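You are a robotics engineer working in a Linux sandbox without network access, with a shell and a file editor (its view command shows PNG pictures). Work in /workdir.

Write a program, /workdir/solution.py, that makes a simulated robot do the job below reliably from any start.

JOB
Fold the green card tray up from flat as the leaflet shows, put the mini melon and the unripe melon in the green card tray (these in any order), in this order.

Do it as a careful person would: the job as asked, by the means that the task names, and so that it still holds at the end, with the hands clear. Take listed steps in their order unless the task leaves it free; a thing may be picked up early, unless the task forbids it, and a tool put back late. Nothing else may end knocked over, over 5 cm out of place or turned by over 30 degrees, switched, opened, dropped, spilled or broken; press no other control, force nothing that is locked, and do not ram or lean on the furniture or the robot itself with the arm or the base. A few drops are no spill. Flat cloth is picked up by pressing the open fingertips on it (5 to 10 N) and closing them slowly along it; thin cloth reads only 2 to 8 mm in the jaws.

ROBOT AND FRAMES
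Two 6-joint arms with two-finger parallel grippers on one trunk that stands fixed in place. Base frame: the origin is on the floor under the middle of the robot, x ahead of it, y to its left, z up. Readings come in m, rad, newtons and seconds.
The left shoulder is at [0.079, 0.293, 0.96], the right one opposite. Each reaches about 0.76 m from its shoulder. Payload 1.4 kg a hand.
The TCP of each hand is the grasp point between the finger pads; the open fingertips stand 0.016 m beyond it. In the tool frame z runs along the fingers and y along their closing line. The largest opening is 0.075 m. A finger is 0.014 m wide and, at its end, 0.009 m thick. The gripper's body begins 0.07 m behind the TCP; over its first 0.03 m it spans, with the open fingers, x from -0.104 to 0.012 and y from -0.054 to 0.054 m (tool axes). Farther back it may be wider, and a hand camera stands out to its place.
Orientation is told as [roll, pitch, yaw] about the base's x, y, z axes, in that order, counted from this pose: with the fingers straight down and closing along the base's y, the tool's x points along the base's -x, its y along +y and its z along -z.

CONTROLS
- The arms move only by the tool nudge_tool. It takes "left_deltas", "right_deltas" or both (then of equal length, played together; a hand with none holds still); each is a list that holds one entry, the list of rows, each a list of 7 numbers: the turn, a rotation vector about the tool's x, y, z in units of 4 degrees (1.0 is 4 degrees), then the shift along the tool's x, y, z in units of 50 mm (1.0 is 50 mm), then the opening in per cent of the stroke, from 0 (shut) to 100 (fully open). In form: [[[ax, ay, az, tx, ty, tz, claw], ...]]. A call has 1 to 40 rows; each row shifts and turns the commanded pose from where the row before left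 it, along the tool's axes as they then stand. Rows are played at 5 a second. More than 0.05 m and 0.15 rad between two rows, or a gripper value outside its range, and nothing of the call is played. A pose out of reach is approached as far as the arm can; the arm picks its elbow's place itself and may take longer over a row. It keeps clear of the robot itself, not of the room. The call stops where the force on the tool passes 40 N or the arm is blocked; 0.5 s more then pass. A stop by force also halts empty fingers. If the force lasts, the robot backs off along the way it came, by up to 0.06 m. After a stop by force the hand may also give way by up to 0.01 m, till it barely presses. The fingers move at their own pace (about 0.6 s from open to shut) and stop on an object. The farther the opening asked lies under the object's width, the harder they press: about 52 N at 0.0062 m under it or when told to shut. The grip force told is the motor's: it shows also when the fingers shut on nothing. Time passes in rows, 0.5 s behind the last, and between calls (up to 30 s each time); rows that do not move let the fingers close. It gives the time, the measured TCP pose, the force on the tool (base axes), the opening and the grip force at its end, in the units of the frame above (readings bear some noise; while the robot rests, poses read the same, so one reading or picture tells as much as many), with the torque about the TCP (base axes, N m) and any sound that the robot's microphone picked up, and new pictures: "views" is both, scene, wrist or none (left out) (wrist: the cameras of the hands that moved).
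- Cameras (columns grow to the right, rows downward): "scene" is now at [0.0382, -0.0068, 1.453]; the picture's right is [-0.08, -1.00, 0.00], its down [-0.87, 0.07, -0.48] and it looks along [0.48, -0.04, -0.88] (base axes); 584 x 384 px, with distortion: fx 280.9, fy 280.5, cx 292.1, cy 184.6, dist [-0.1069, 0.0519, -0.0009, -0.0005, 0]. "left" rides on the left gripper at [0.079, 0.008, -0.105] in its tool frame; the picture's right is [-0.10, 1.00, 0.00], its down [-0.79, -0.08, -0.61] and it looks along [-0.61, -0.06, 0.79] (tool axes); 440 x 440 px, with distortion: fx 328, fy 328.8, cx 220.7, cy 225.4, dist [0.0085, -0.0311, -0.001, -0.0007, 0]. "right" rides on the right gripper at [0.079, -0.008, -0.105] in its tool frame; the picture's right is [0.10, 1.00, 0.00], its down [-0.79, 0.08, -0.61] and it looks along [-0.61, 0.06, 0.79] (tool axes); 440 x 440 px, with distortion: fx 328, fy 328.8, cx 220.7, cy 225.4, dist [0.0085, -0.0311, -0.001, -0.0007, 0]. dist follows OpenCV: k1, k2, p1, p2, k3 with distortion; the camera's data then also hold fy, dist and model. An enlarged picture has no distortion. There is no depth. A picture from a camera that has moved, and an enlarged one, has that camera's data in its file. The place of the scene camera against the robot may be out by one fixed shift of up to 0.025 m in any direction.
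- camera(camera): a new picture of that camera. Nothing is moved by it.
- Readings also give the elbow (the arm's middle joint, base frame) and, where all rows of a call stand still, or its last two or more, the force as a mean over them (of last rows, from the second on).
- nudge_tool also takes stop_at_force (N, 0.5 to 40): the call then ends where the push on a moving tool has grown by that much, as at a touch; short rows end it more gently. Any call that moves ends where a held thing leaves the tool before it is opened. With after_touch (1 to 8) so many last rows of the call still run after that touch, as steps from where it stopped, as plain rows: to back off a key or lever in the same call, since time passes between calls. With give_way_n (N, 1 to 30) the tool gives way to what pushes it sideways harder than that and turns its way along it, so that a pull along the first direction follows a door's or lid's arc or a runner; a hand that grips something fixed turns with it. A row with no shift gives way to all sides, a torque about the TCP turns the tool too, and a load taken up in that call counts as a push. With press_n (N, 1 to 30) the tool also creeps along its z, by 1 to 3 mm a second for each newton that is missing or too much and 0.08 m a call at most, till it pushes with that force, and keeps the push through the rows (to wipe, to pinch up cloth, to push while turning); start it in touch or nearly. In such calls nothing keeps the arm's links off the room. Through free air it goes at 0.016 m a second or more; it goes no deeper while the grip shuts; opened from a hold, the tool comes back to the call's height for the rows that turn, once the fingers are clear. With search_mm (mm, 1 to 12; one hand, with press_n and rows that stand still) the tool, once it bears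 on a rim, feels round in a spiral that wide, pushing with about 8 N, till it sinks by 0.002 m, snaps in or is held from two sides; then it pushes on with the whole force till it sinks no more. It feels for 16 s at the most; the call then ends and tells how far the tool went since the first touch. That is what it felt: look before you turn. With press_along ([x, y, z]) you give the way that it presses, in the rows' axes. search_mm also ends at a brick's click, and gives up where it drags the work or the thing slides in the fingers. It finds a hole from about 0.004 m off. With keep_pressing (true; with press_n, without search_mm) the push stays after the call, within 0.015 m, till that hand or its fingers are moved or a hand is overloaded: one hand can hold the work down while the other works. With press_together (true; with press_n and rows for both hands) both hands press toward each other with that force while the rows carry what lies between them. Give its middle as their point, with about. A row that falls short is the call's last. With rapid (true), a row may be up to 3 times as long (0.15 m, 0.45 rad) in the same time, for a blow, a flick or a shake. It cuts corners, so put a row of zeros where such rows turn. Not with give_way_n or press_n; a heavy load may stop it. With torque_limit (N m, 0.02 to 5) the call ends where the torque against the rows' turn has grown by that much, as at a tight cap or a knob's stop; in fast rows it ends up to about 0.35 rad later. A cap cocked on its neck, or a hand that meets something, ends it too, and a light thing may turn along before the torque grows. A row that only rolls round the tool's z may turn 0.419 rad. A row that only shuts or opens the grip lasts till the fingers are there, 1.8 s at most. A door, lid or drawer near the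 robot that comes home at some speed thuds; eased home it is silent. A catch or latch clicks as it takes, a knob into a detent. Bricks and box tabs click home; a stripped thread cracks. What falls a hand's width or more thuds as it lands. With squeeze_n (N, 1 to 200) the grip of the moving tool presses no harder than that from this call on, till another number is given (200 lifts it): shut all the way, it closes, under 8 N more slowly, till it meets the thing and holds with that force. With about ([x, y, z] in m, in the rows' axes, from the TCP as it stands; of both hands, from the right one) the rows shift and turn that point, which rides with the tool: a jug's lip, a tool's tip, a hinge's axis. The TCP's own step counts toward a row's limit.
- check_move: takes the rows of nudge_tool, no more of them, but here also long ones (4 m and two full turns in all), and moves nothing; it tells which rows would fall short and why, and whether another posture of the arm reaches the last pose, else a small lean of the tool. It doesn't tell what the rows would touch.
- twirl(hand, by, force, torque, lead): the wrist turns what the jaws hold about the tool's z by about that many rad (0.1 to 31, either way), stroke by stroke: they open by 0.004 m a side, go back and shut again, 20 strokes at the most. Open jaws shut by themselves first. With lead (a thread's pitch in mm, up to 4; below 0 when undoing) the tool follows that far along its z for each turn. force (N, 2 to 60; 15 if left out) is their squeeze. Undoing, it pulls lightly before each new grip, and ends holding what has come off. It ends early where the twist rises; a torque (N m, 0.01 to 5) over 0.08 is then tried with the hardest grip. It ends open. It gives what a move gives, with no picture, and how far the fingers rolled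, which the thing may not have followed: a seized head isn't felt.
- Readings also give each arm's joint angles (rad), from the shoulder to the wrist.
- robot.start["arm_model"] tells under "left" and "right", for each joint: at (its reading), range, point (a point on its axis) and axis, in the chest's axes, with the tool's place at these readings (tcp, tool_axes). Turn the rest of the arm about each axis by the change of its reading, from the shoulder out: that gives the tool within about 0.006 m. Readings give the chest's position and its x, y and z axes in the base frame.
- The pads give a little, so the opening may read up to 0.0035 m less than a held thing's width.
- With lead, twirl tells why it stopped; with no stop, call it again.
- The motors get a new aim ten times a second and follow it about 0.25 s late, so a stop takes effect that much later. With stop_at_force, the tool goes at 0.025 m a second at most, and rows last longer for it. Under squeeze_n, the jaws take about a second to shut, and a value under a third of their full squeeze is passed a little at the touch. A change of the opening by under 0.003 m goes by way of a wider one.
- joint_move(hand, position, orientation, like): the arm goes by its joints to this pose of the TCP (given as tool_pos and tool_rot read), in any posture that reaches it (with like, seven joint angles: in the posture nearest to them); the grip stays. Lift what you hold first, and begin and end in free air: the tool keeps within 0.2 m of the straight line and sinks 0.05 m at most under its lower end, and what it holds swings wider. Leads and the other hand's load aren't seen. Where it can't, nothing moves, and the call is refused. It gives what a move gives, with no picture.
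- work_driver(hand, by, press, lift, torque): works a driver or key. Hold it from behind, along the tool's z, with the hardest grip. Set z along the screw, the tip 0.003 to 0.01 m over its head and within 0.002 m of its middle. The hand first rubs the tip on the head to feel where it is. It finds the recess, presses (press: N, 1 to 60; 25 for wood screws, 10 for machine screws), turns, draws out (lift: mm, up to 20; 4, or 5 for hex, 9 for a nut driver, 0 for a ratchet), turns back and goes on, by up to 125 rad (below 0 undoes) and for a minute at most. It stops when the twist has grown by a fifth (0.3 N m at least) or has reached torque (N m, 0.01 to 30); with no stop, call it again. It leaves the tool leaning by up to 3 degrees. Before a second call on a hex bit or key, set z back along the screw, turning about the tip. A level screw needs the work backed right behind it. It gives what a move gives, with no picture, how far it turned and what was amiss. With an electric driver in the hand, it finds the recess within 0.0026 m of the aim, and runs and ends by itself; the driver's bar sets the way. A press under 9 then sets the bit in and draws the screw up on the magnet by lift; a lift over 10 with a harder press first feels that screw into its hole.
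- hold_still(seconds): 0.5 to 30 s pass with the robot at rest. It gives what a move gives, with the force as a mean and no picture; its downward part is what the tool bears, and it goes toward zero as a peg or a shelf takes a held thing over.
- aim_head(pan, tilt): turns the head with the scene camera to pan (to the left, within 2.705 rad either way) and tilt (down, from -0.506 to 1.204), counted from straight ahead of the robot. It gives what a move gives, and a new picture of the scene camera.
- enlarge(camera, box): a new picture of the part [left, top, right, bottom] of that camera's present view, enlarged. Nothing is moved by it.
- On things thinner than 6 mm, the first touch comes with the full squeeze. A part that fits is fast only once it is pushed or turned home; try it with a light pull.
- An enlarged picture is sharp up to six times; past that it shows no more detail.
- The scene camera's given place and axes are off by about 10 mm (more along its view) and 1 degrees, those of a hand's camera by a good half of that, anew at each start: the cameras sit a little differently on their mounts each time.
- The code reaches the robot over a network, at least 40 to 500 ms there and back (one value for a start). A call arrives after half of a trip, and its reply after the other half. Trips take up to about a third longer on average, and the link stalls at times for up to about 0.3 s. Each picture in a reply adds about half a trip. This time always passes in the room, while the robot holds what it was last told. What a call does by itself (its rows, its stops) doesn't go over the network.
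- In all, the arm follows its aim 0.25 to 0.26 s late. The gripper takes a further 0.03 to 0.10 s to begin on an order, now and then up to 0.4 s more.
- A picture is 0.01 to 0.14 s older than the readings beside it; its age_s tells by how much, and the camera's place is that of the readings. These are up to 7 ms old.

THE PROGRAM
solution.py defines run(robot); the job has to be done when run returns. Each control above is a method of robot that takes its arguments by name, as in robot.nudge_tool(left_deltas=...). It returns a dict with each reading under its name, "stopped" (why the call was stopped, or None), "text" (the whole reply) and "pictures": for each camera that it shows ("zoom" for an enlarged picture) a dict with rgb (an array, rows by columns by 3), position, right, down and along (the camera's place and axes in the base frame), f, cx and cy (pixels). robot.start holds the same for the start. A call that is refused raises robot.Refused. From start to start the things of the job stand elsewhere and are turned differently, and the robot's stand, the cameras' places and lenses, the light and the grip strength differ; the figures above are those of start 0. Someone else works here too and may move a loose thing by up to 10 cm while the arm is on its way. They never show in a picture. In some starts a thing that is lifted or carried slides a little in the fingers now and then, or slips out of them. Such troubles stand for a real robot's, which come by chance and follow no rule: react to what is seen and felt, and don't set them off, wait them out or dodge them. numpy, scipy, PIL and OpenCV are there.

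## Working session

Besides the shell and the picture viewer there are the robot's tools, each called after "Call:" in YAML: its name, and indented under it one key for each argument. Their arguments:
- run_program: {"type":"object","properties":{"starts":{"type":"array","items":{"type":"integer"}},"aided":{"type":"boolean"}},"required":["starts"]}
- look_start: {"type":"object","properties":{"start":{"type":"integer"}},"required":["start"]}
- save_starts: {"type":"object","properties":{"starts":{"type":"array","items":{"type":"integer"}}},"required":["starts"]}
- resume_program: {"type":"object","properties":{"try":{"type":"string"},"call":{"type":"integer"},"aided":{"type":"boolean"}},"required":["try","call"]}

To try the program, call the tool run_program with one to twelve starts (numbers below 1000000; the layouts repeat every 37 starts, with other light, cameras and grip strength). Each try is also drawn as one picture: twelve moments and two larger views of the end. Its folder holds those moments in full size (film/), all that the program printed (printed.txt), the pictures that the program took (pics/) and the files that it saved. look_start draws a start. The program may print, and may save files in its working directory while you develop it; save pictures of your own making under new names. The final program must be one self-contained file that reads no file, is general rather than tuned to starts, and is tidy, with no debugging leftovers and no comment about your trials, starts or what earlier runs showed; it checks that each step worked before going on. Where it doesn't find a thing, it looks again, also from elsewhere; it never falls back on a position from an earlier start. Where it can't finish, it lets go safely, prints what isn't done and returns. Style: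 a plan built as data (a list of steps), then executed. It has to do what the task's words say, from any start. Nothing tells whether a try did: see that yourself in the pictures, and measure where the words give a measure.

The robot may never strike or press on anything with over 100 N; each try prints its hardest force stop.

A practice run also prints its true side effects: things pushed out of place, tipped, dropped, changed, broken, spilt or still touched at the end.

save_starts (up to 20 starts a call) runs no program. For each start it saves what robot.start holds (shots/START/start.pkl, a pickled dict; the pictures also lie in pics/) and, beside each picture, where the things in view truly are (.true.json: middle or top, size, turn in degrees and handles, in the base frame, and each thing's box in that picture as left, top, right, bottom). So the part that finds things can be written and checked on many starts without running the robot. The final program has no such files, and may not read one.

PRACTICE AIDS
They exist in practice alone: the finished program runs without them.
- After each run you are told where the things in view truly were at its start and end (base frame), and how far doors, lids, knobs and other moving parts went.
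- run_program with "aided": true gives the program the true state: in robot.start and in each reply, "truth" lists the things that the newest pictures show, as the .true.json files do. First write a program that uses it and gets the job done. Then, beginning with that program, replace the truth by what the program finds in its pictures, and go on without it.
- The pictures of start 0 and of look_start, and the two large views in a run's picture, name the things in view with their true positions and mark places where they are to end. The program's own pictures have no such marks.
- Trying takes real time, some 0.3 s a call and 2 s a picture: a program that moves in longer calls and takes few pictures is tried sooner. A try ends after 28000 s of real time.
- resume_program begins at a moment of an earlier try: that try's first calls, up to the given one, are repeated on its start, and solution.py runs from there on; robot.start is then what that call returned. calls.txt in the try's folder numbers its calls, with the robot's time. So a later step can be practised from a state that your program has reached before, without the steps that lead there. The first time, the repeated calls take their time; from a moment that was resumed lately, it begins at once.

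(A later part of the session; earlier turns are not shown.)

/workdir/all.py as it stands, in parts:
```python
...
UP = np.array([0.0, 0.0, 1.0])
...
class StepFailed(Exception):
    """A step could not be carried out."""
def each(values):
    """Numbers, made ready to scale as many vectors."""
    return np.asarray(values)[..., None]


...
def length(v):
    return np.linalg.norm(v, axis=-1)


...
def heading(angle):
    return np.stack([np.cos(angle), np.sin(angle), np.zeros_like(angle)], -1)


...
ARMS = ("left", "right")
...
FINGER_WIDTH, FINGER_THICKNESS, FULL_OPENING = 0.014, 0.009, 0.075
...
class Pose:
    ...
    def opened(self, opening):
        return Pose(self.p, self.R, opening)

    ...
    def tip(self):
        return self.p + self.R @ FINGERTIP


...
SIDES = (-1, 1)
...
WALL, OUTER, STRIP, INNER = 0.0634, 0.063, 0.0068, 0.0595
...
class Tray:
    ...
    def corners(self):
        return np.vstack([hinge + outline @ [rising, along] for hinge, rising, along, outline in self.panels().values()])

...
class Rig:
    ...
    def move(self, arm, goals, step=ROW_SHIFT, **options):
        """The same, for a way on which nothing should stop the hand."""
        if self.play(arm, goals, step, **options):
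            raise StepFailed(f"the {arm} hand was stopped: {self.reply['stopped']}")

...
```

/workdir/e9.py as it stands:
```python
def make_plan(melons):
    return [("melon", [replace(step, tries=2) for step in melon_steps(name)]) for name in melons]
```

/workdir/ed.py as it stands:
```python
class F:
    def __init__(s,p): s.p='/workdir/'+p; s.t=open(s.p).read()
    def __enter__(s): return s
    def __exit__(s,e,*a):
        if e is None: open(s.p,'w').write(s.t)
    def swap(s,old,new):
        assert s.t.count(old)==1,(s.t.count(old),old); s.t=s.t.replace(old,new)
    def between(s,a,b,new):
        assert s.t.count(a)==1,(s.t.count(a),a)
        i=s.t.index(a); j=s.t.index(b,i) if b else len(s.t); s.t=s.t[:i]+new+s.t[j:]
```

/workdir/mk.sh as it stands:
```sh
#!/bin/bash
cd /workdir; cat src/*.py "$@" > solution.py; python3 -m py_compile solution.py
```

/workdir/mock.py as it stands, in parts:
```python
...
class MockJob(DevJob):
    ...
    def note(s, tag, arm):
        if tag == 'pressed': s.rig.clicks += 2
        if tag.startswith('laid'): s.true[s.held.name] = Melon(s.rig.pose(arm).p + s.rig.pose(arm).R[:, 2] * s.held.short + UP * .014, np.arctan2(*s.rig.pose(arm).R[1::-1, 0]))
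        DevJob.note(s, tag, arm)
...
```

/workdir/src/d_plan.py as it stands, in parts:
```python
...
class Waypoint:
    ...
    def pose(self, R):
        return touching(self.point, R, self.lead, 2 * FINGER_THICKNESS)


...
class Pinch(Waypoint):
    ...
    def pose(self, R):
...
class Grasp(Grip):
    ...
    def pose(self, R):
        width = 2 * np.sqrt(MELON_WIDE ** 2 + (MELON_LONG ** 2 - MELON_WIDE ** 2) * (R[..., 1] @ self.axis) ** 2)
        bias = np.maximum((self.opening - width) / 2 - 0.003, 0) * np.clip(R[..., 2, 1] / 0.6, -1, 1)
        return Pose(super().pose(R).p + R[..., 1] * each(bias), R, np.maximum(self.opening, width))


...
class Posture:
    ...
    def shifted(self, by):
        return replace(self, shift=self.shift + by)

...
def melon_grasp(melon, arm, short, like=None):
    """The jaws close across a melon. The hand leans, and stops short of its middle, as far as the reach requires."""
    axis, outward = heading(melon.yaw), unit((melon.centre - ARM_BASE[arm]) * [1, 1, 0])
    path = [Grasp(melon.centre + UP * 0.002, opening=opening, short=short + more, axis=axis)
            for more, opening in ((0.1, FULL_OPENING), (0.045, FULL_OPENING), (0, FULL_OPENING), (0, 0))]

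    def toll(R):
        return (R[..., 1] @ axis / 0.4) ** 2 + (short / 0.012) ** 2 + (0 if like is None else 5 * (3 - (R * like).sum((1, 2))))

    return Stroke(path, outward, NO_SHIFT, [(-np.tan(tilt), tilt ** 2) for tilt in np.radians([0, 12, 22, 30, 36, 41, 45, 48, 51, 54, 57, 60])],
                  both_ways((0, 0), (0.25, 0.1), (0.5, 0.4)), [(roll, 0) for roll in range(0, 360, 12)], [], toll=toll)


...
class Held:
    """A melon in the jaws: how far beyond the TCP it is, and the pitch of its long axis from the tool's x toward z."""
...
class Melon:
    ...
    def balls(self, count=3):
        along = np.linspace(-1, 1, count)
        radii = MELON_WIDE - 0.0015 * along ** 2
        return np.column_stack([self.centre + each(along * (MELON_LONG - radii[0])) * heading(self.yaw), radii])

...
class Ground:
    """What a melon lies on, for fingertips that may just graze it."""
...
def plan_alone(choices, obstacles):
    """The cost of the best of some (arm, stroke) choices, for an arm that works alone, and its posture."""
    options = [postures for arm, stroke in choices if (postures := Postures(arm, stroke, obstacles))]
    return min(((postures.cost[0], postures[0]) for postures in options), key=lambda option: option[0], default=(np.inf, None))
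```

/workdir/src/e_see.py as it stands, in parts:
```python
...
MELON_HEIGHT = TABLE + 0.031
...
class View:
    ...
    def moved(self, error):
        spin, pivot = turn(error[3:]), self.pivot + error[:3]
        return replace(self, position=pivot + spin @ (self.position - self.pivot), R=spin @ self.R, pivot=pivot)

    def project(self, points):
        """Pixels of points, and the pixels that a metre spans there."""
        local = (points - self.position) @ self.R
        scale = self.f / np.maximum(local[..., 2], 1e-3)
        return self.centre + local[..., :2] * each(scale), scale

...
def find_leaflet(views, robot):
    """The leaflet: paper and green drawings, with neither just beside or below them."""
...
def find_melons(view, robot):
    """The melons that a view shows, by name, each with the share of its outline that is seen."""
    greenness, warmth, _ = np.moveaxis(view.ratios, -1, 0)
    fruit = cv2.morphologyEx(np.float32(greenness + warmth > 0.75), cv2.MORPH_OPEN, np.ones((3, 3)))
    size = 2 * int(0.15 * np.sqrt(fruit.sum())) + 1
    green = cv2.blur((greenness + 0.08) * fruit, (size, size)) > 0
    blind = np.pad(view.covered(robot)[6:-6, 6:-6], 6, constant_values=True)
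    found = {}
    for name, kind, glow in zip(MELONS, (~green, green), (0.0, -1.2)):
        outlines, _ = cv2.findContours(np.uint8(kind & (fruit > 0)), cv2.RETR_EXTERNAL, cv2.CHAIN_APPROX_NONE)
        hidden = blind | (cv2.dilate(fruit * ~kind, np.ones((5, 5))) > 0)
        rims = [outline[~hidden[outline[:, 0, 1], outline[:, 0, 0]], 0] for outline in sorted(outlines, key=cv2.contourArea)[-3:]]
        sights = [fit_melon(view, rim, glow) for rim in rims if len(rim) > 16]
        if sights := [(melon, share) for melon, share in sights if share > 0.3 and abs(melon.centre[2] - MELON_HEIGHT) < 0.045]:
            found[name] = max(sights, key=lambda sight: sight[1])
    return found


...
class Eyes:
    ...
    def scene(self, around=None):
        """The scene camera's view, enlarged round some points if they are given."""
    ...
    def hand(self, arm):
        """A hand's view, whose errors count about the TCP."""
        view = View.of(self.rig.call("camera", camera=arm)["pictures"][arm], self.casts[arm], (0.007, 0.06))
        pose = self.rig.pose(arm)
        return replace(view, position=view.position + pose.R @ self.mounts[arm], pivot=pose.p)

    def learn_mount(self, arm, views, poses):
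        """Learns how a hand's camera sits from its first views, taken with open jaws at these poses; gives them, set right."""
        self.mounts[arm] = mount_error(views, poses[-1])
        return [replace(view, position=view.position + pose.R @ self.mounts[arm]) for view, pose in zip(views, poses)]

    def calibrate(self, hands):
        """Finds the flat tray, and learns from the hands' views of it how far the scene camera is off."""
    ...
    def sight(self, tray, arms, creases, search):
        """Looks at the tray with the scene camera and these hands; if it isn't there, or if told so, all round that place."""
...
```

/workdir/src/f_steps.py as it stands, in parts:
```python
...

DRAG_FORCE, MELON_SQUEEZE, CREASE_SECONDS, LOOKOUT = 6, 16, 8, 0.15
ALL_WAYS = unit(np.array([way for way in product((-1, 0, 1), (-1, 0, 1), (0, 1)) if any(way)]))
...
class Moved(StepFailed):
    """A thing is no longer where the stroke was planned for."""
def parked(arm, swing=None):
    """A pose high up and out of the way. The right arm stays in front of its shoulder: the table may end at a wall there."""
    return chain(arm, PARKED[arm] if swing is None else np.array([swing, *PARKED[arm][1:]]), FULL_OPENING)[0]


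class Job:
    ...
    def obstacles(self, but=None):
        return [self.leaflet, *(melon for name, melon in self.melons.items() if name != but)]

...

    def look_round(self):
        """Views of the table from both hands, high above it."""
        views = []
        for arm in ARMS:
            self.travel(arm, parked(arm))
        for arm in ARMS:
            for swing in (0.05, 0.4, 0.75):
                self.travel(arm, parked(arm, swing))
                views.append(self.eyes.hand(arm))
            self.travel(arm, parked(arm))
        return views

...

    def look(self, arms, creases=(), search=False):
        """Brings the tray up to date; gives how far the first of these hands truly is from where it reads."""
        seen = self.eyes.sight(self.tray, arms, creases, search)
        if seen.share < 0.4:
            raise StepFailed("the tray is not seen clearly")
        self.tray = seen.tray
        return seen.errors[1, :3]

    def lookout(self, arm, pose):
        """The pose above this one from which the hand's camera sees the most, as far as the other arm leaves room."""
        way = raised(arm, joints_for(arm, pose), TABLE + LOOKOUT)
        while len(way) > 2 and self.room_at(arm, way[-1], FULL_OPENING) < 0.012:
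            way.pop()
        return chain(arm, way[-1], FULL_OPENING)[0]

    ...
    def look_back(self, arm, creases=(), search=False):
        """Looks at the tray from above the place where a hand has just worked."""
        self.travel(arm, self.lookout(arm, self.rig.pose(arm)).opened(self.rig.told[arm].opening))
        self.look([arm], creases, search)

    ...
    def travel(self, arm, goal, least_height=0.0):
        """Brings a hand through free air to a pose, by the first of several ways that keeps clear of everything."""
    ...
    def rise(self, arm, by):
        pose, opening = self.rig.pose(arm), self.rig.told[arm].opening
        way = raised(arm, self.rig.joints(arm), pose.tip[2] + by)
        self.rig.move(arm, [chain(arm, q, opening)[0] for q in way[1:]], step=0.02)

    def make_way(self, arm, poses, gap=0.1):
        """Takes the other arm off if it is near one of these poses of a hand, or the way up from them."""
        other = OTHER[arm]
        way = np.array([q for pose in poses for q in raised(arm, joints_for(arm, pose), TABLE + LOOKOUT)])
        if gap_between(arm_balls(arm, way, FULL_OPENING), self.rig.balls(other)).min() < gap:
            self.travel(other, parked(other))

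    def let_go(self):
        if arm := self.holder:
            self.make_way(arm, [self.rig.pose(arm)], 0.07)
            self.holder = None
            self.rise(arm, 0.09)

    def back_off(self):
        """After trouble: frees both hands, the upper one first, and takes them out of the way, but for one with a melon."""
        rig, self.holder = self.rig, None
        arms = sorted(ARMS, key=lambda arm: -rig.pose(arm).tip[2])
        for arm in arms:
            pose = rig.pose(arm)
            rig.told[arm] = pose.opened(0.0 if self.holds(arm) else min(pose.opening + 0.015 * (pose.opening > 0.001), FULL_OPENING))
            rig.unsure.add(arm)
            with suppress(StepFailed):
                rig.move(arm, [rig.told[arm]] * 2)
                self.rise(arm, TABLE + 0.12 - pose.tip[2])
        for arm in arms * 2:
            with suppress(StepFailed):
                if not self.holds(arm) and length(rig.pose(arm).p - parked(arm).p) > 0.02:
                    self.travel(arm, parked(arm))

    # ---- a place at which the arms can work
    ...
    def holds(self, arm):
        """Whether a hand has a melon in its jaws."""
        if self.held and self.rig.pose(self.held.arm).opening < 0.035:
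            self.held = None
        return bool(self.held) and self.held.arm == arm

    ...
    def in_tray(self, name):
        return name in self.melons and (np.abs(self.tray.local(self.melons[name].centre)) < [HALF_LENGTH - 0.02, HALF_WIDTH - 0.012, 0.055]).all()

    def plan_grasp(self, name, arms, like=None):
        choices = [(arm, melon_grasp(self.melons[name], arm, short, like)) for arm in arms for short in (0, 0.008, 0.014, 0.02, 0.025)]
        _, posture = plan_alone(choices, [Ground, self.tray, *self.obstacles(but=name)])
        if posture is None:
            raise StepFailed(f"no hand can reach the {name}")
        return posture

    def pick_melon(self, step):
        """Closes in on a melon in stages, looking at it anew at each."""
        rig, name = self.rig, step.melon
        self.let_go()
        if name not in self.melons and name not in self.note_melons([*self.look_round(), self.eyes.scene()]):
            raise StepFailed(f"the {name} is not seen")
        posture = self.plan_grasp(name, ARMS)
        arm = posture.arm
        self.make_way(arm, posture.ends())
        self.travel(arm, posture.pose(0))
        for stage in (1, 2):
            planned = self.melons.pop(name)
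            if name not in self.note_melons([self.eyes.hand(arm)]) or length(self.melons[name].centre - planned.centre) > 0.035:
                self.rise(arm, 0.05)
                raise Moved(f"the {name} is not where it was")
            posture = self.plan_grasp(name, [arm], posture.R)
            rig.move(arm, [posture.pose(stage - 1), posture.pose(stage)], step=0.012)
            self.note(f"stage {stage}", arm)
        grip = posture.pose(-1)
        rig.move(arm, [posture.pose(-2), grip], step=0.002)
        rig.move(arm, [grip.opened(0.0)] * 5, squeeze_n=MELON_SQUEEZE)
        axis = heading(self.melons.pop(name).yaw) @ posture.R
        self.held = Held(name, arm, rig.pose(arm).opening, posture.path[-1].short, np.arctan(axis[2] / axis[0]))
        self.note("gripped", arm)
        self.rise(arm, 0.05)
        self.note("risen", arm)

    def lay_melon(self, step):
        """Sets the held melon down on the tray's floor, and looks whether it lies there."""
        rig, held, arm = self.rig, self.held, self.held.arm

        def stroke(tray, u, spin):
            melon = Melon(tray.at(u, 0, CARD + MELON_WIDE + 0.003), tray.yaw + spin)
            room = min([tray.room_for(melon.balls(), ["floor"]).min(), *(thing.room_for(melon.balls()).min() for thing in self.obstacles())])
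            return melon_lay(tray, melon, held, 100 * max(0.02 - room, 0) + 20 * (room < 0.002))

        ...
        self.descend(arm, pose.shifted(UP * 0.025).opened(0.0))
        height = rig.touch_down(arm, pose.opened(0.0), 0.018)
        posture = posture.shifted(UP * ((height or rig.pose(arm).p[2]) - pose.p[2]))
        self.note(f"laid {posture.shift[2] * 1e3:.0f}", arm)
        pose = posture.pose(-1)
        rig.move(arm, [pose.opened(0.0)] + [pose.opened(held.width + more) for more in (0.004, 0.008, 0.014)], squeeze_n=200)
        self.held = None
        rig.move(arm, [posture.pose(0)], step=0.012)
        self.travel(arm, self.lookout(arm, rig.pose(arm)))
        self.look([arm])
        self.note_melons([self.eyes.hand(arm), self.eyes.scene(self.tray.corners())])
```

```bash
cd /workdir && python3 - <<'E'
from ed import F
with F('src/e_see.py') as f:
    f.swap('''        if sights := [(melon, share) for melon, share in sights if share > 0.3 and abs(melon.centre[2] - MELON_HEIGHT) < 0.045]:
            found[name] = max(sights, key=lambda sight: sight[1])
''','''        if sights := [(melon, share) for melon, share in sights if share > 0.45 and (np.abs(melon.centre - [0.55, 0, MELON_HEIGHT]) < [0.5, 0.7, 0.045]).all()]:
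            found[name] = max(sights, key=lambda sight: sight[1] * view.project(sight[0].centre)[1])
''')
with F('src/d_plan.py') as f:
    f.swap("(self.opening - width) / 2 - 0.003, 0)", "(self.opening - width) / 2 - 0.005, 0)")
    f.swap("((0.1, FULL_OPENING), (0.045, FULL_OPENING), (0, FULL_OPENING), (0, 0))]", "(*((more, FULL_OPENING) for more in (0.1, 0.055, 0.028, 0)), (0, 0))]")
with F('src/f_steps.py') as f:
    f.between('    def look_round(self):', '    def look(self', '''    def sweep(self, arm):
        """A hand's views of the table from high above it, and its poses for them."""
        views, poses = [], []
        for swing in (0.05, 0.4, 0.75):
            self.travel(arm, parked(arm, swing))
            views.append(self.eyes.hand(arm))
            poses.append(self.rig.pose(arm))
        self.travel(arm, parked(arm))
        return views, poses

    def park(self):
        for arm in sorted(ARMS, key=lambda arm: -self.rig.pose(arm).tip[2]):
            if length(self.rig.pose(arm).p - parked(arm).p) > 0.02 and not self.holds(arm):
                self.travel(arm, parked(arm))

    def survey(self):
        """Finds the tray, the leaflet and the melons."""
        for arm in ARMS:
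            self.rise(arm, 0.12)
        self.park()
        hands = [view for arm in ARMS for view in self.eyes.learn_mount(arm, *self.sweep(arm))]
        seen = self.eyes.calibrate(hands)
        self.tray = seen.tray
        views = [self.eyes.scene(), *(view.moved(error) for view, error in zip(hands, seen.errors[1:]))]
        self.leaflet, _ = find_leaflet(views, self.robot_balls())
        self.note_melons(views)
        foot = [self.leaflet.foot + np.cross(UP, self.leaflet.back) * 0.2 * side for side in SIDES]
        rests = [melon.centre + heading(angle) * 0.04 for melon in self.melons.values() for angle in np.arange(8) * np.pi / 4]
        self.support = cv2.convexHull(np.float32([*self.tray.corners(), *foot, *rests])[:, :2].copy())

    def robot_balls(self):
        return np.vstack([self.rig.balls(arm) for arm in ARMS])

    def note_melons(self, views):
        """Notes each melon as the surest of these views shows it, and tells which were seen."""
        sights = sorted(((share / (0.005 + view.doubt[3] * length(melon.centre - view.position)), name, melon) for view in views
                         for name, (melon, share) in find_melons(view, self.robot_balls()).items()), key=lambda sight: sight[0])
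        seen = {name: melon for _, name, melon in sights}
        self.melons.update(seen)
        return set(seen)

    def find_melon(self, name):
        """Looks for a melon with the arms out of the way: by the scene camera, then by each hand."""
        self.melons.pop(name, None)
        self.park()
        if name not in self.note_melons([self.eyes.scene()]) and not any(name in self.note_melons(self.sweep(arm)[0]) for arm in ARMS):
            raise StepFailed(f"the {name} is not seen")

''')
    f.swap('''        for arm in arms * 2:
            with suppress(StepFailed):
                if not self.holds(arm) and length(rig.pose(arm).p - parked(arm).p) > 0.02:
                    self.travel(arm, parked(arm))
''','''        for arm in arms * 2:
            with suppress(StepFailed):
                self.park([arm])
''')
    f.swap('''    def park(self):
        for arm in sorted(ARMS, key=lambda arm: -self.rig.pose(arm).tip[2]):''','''    def park(self, arms=ARMS):
        for arm in sorted(arms, key=lambda arm: -self.rig.pose(arm).tip[2]):''')
    f.swap("            self.travel(other, parked(other))\n\n    def let_go", "            self.park([other])\n\n    def let_go")
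    f.between('    def plan_grasp(self', '    def lay_melon', '''    def plan_grasp(self, name, arms, like=None):
        melon = self.melons[name]
        choices = [(arm, melon_grasp(melon, arm, short, like)) for arm in arms for short in (0, 0.008, 0.014, 0.02, 0.025)]
        _, posture = plan_alone(choices, [Ground(melon.centre[2] - 0.032), self.tray, *self.obstacles(but=name)])
        if posture is None:
            raise StepFailed(f"no hand can reach the {name}")
        return posture

    def pick_melon(self, step):
        """Closes in on a melon in stages, looking at it anew at each."""
        rig, name = self.rig, step.melon
        self.let_go()
        self.find_melon(name)
        if self.in_tray(name):
            return
        posture = self.plan_grasp(name, ARMS)
        arm = posture.arm
        self.travel(arm, posture.pose(0))
        for stage in (1, 2, 3):
            planned = self.melons[name]
            if name not in self.note_melons([self.eyes.hand(arm)]) or length(self.melons[name].centre - planned.centre) > 0.06 / stage:
                rig.move(arm, [posture.pose(0)], step=0.015)
                raise Moved(f"the {name} is not where it was")
            posture = self.plan_grasp(name, [arm], posture.R)
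            lag = rig.told[arm].p - rig.pose(arm).p
            rig.move(arm, [posture.pose(index).shifted(lag) for index in (stage - 1, stage)], step=0.01)
            self.note(f"stage {stage} lag {(lag * 1e3).round()} now {((posture.pose(stage).p - rig.pose(arm).p) @ posture.R * 1e3).round()}", arm)
        if (posture.pose(3).p - rig.pose(arm).p) @ posture.R[:, 2] > 0.009:
            rig.move(arm, [posture.pose(1)], step=0.01)
            raise StepFailed(f"the fingers did not get round the {name}")
        grip = posture.pose(-1).shifted(lag)
        rig.move(arm, [grip], step=0.002)
        rig.move(arm, [grip.opened(0.0)] * 5, squeeze_n=MELON_SQUEEZE)
        axis = heading(self.melons.pop(name).yaw) @ posture.R
        self.held = Held(name, arm, rig.pose(arm).opening, posture.path[-1].short, np.arctan(axis[2] / axis[0]))
        self.note("gripped", arm)
        self.rise(arm, 0.05)
        self.note("risen", arm)

''')
    f.swap('''        self.travel(arm, self.lookout(arm, rig.pose(arm)))
        self.look([arm])
        self.note_melons([self.eyes.hand(arm), self.eyes.scene(self.tray.corners())])
''','''        self.look_back(arm)
        self.find_melon(held.name)
''')
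    f.swap("6, 16, 8, 0.15", "6, 22, 8, 0.15")
E
./mk.sh dev.py e9.py; timeout 550 python3 mock.py 14 0 34 18 | cut -c1-300
```

```text
14 (0.303,0.242,-56)  105s cpu 8 costs  
0 (0.282,0.058,-44)  106s cpu 15 costs  
34 (0.355,0.251,-13)  103s cpu 13 costs  
18 (0.357,0.153,-55)  107s cpu 8 costs  
```

```bash
cd /workdir
./mk.sh dev.py
```

```text
(no output)
```

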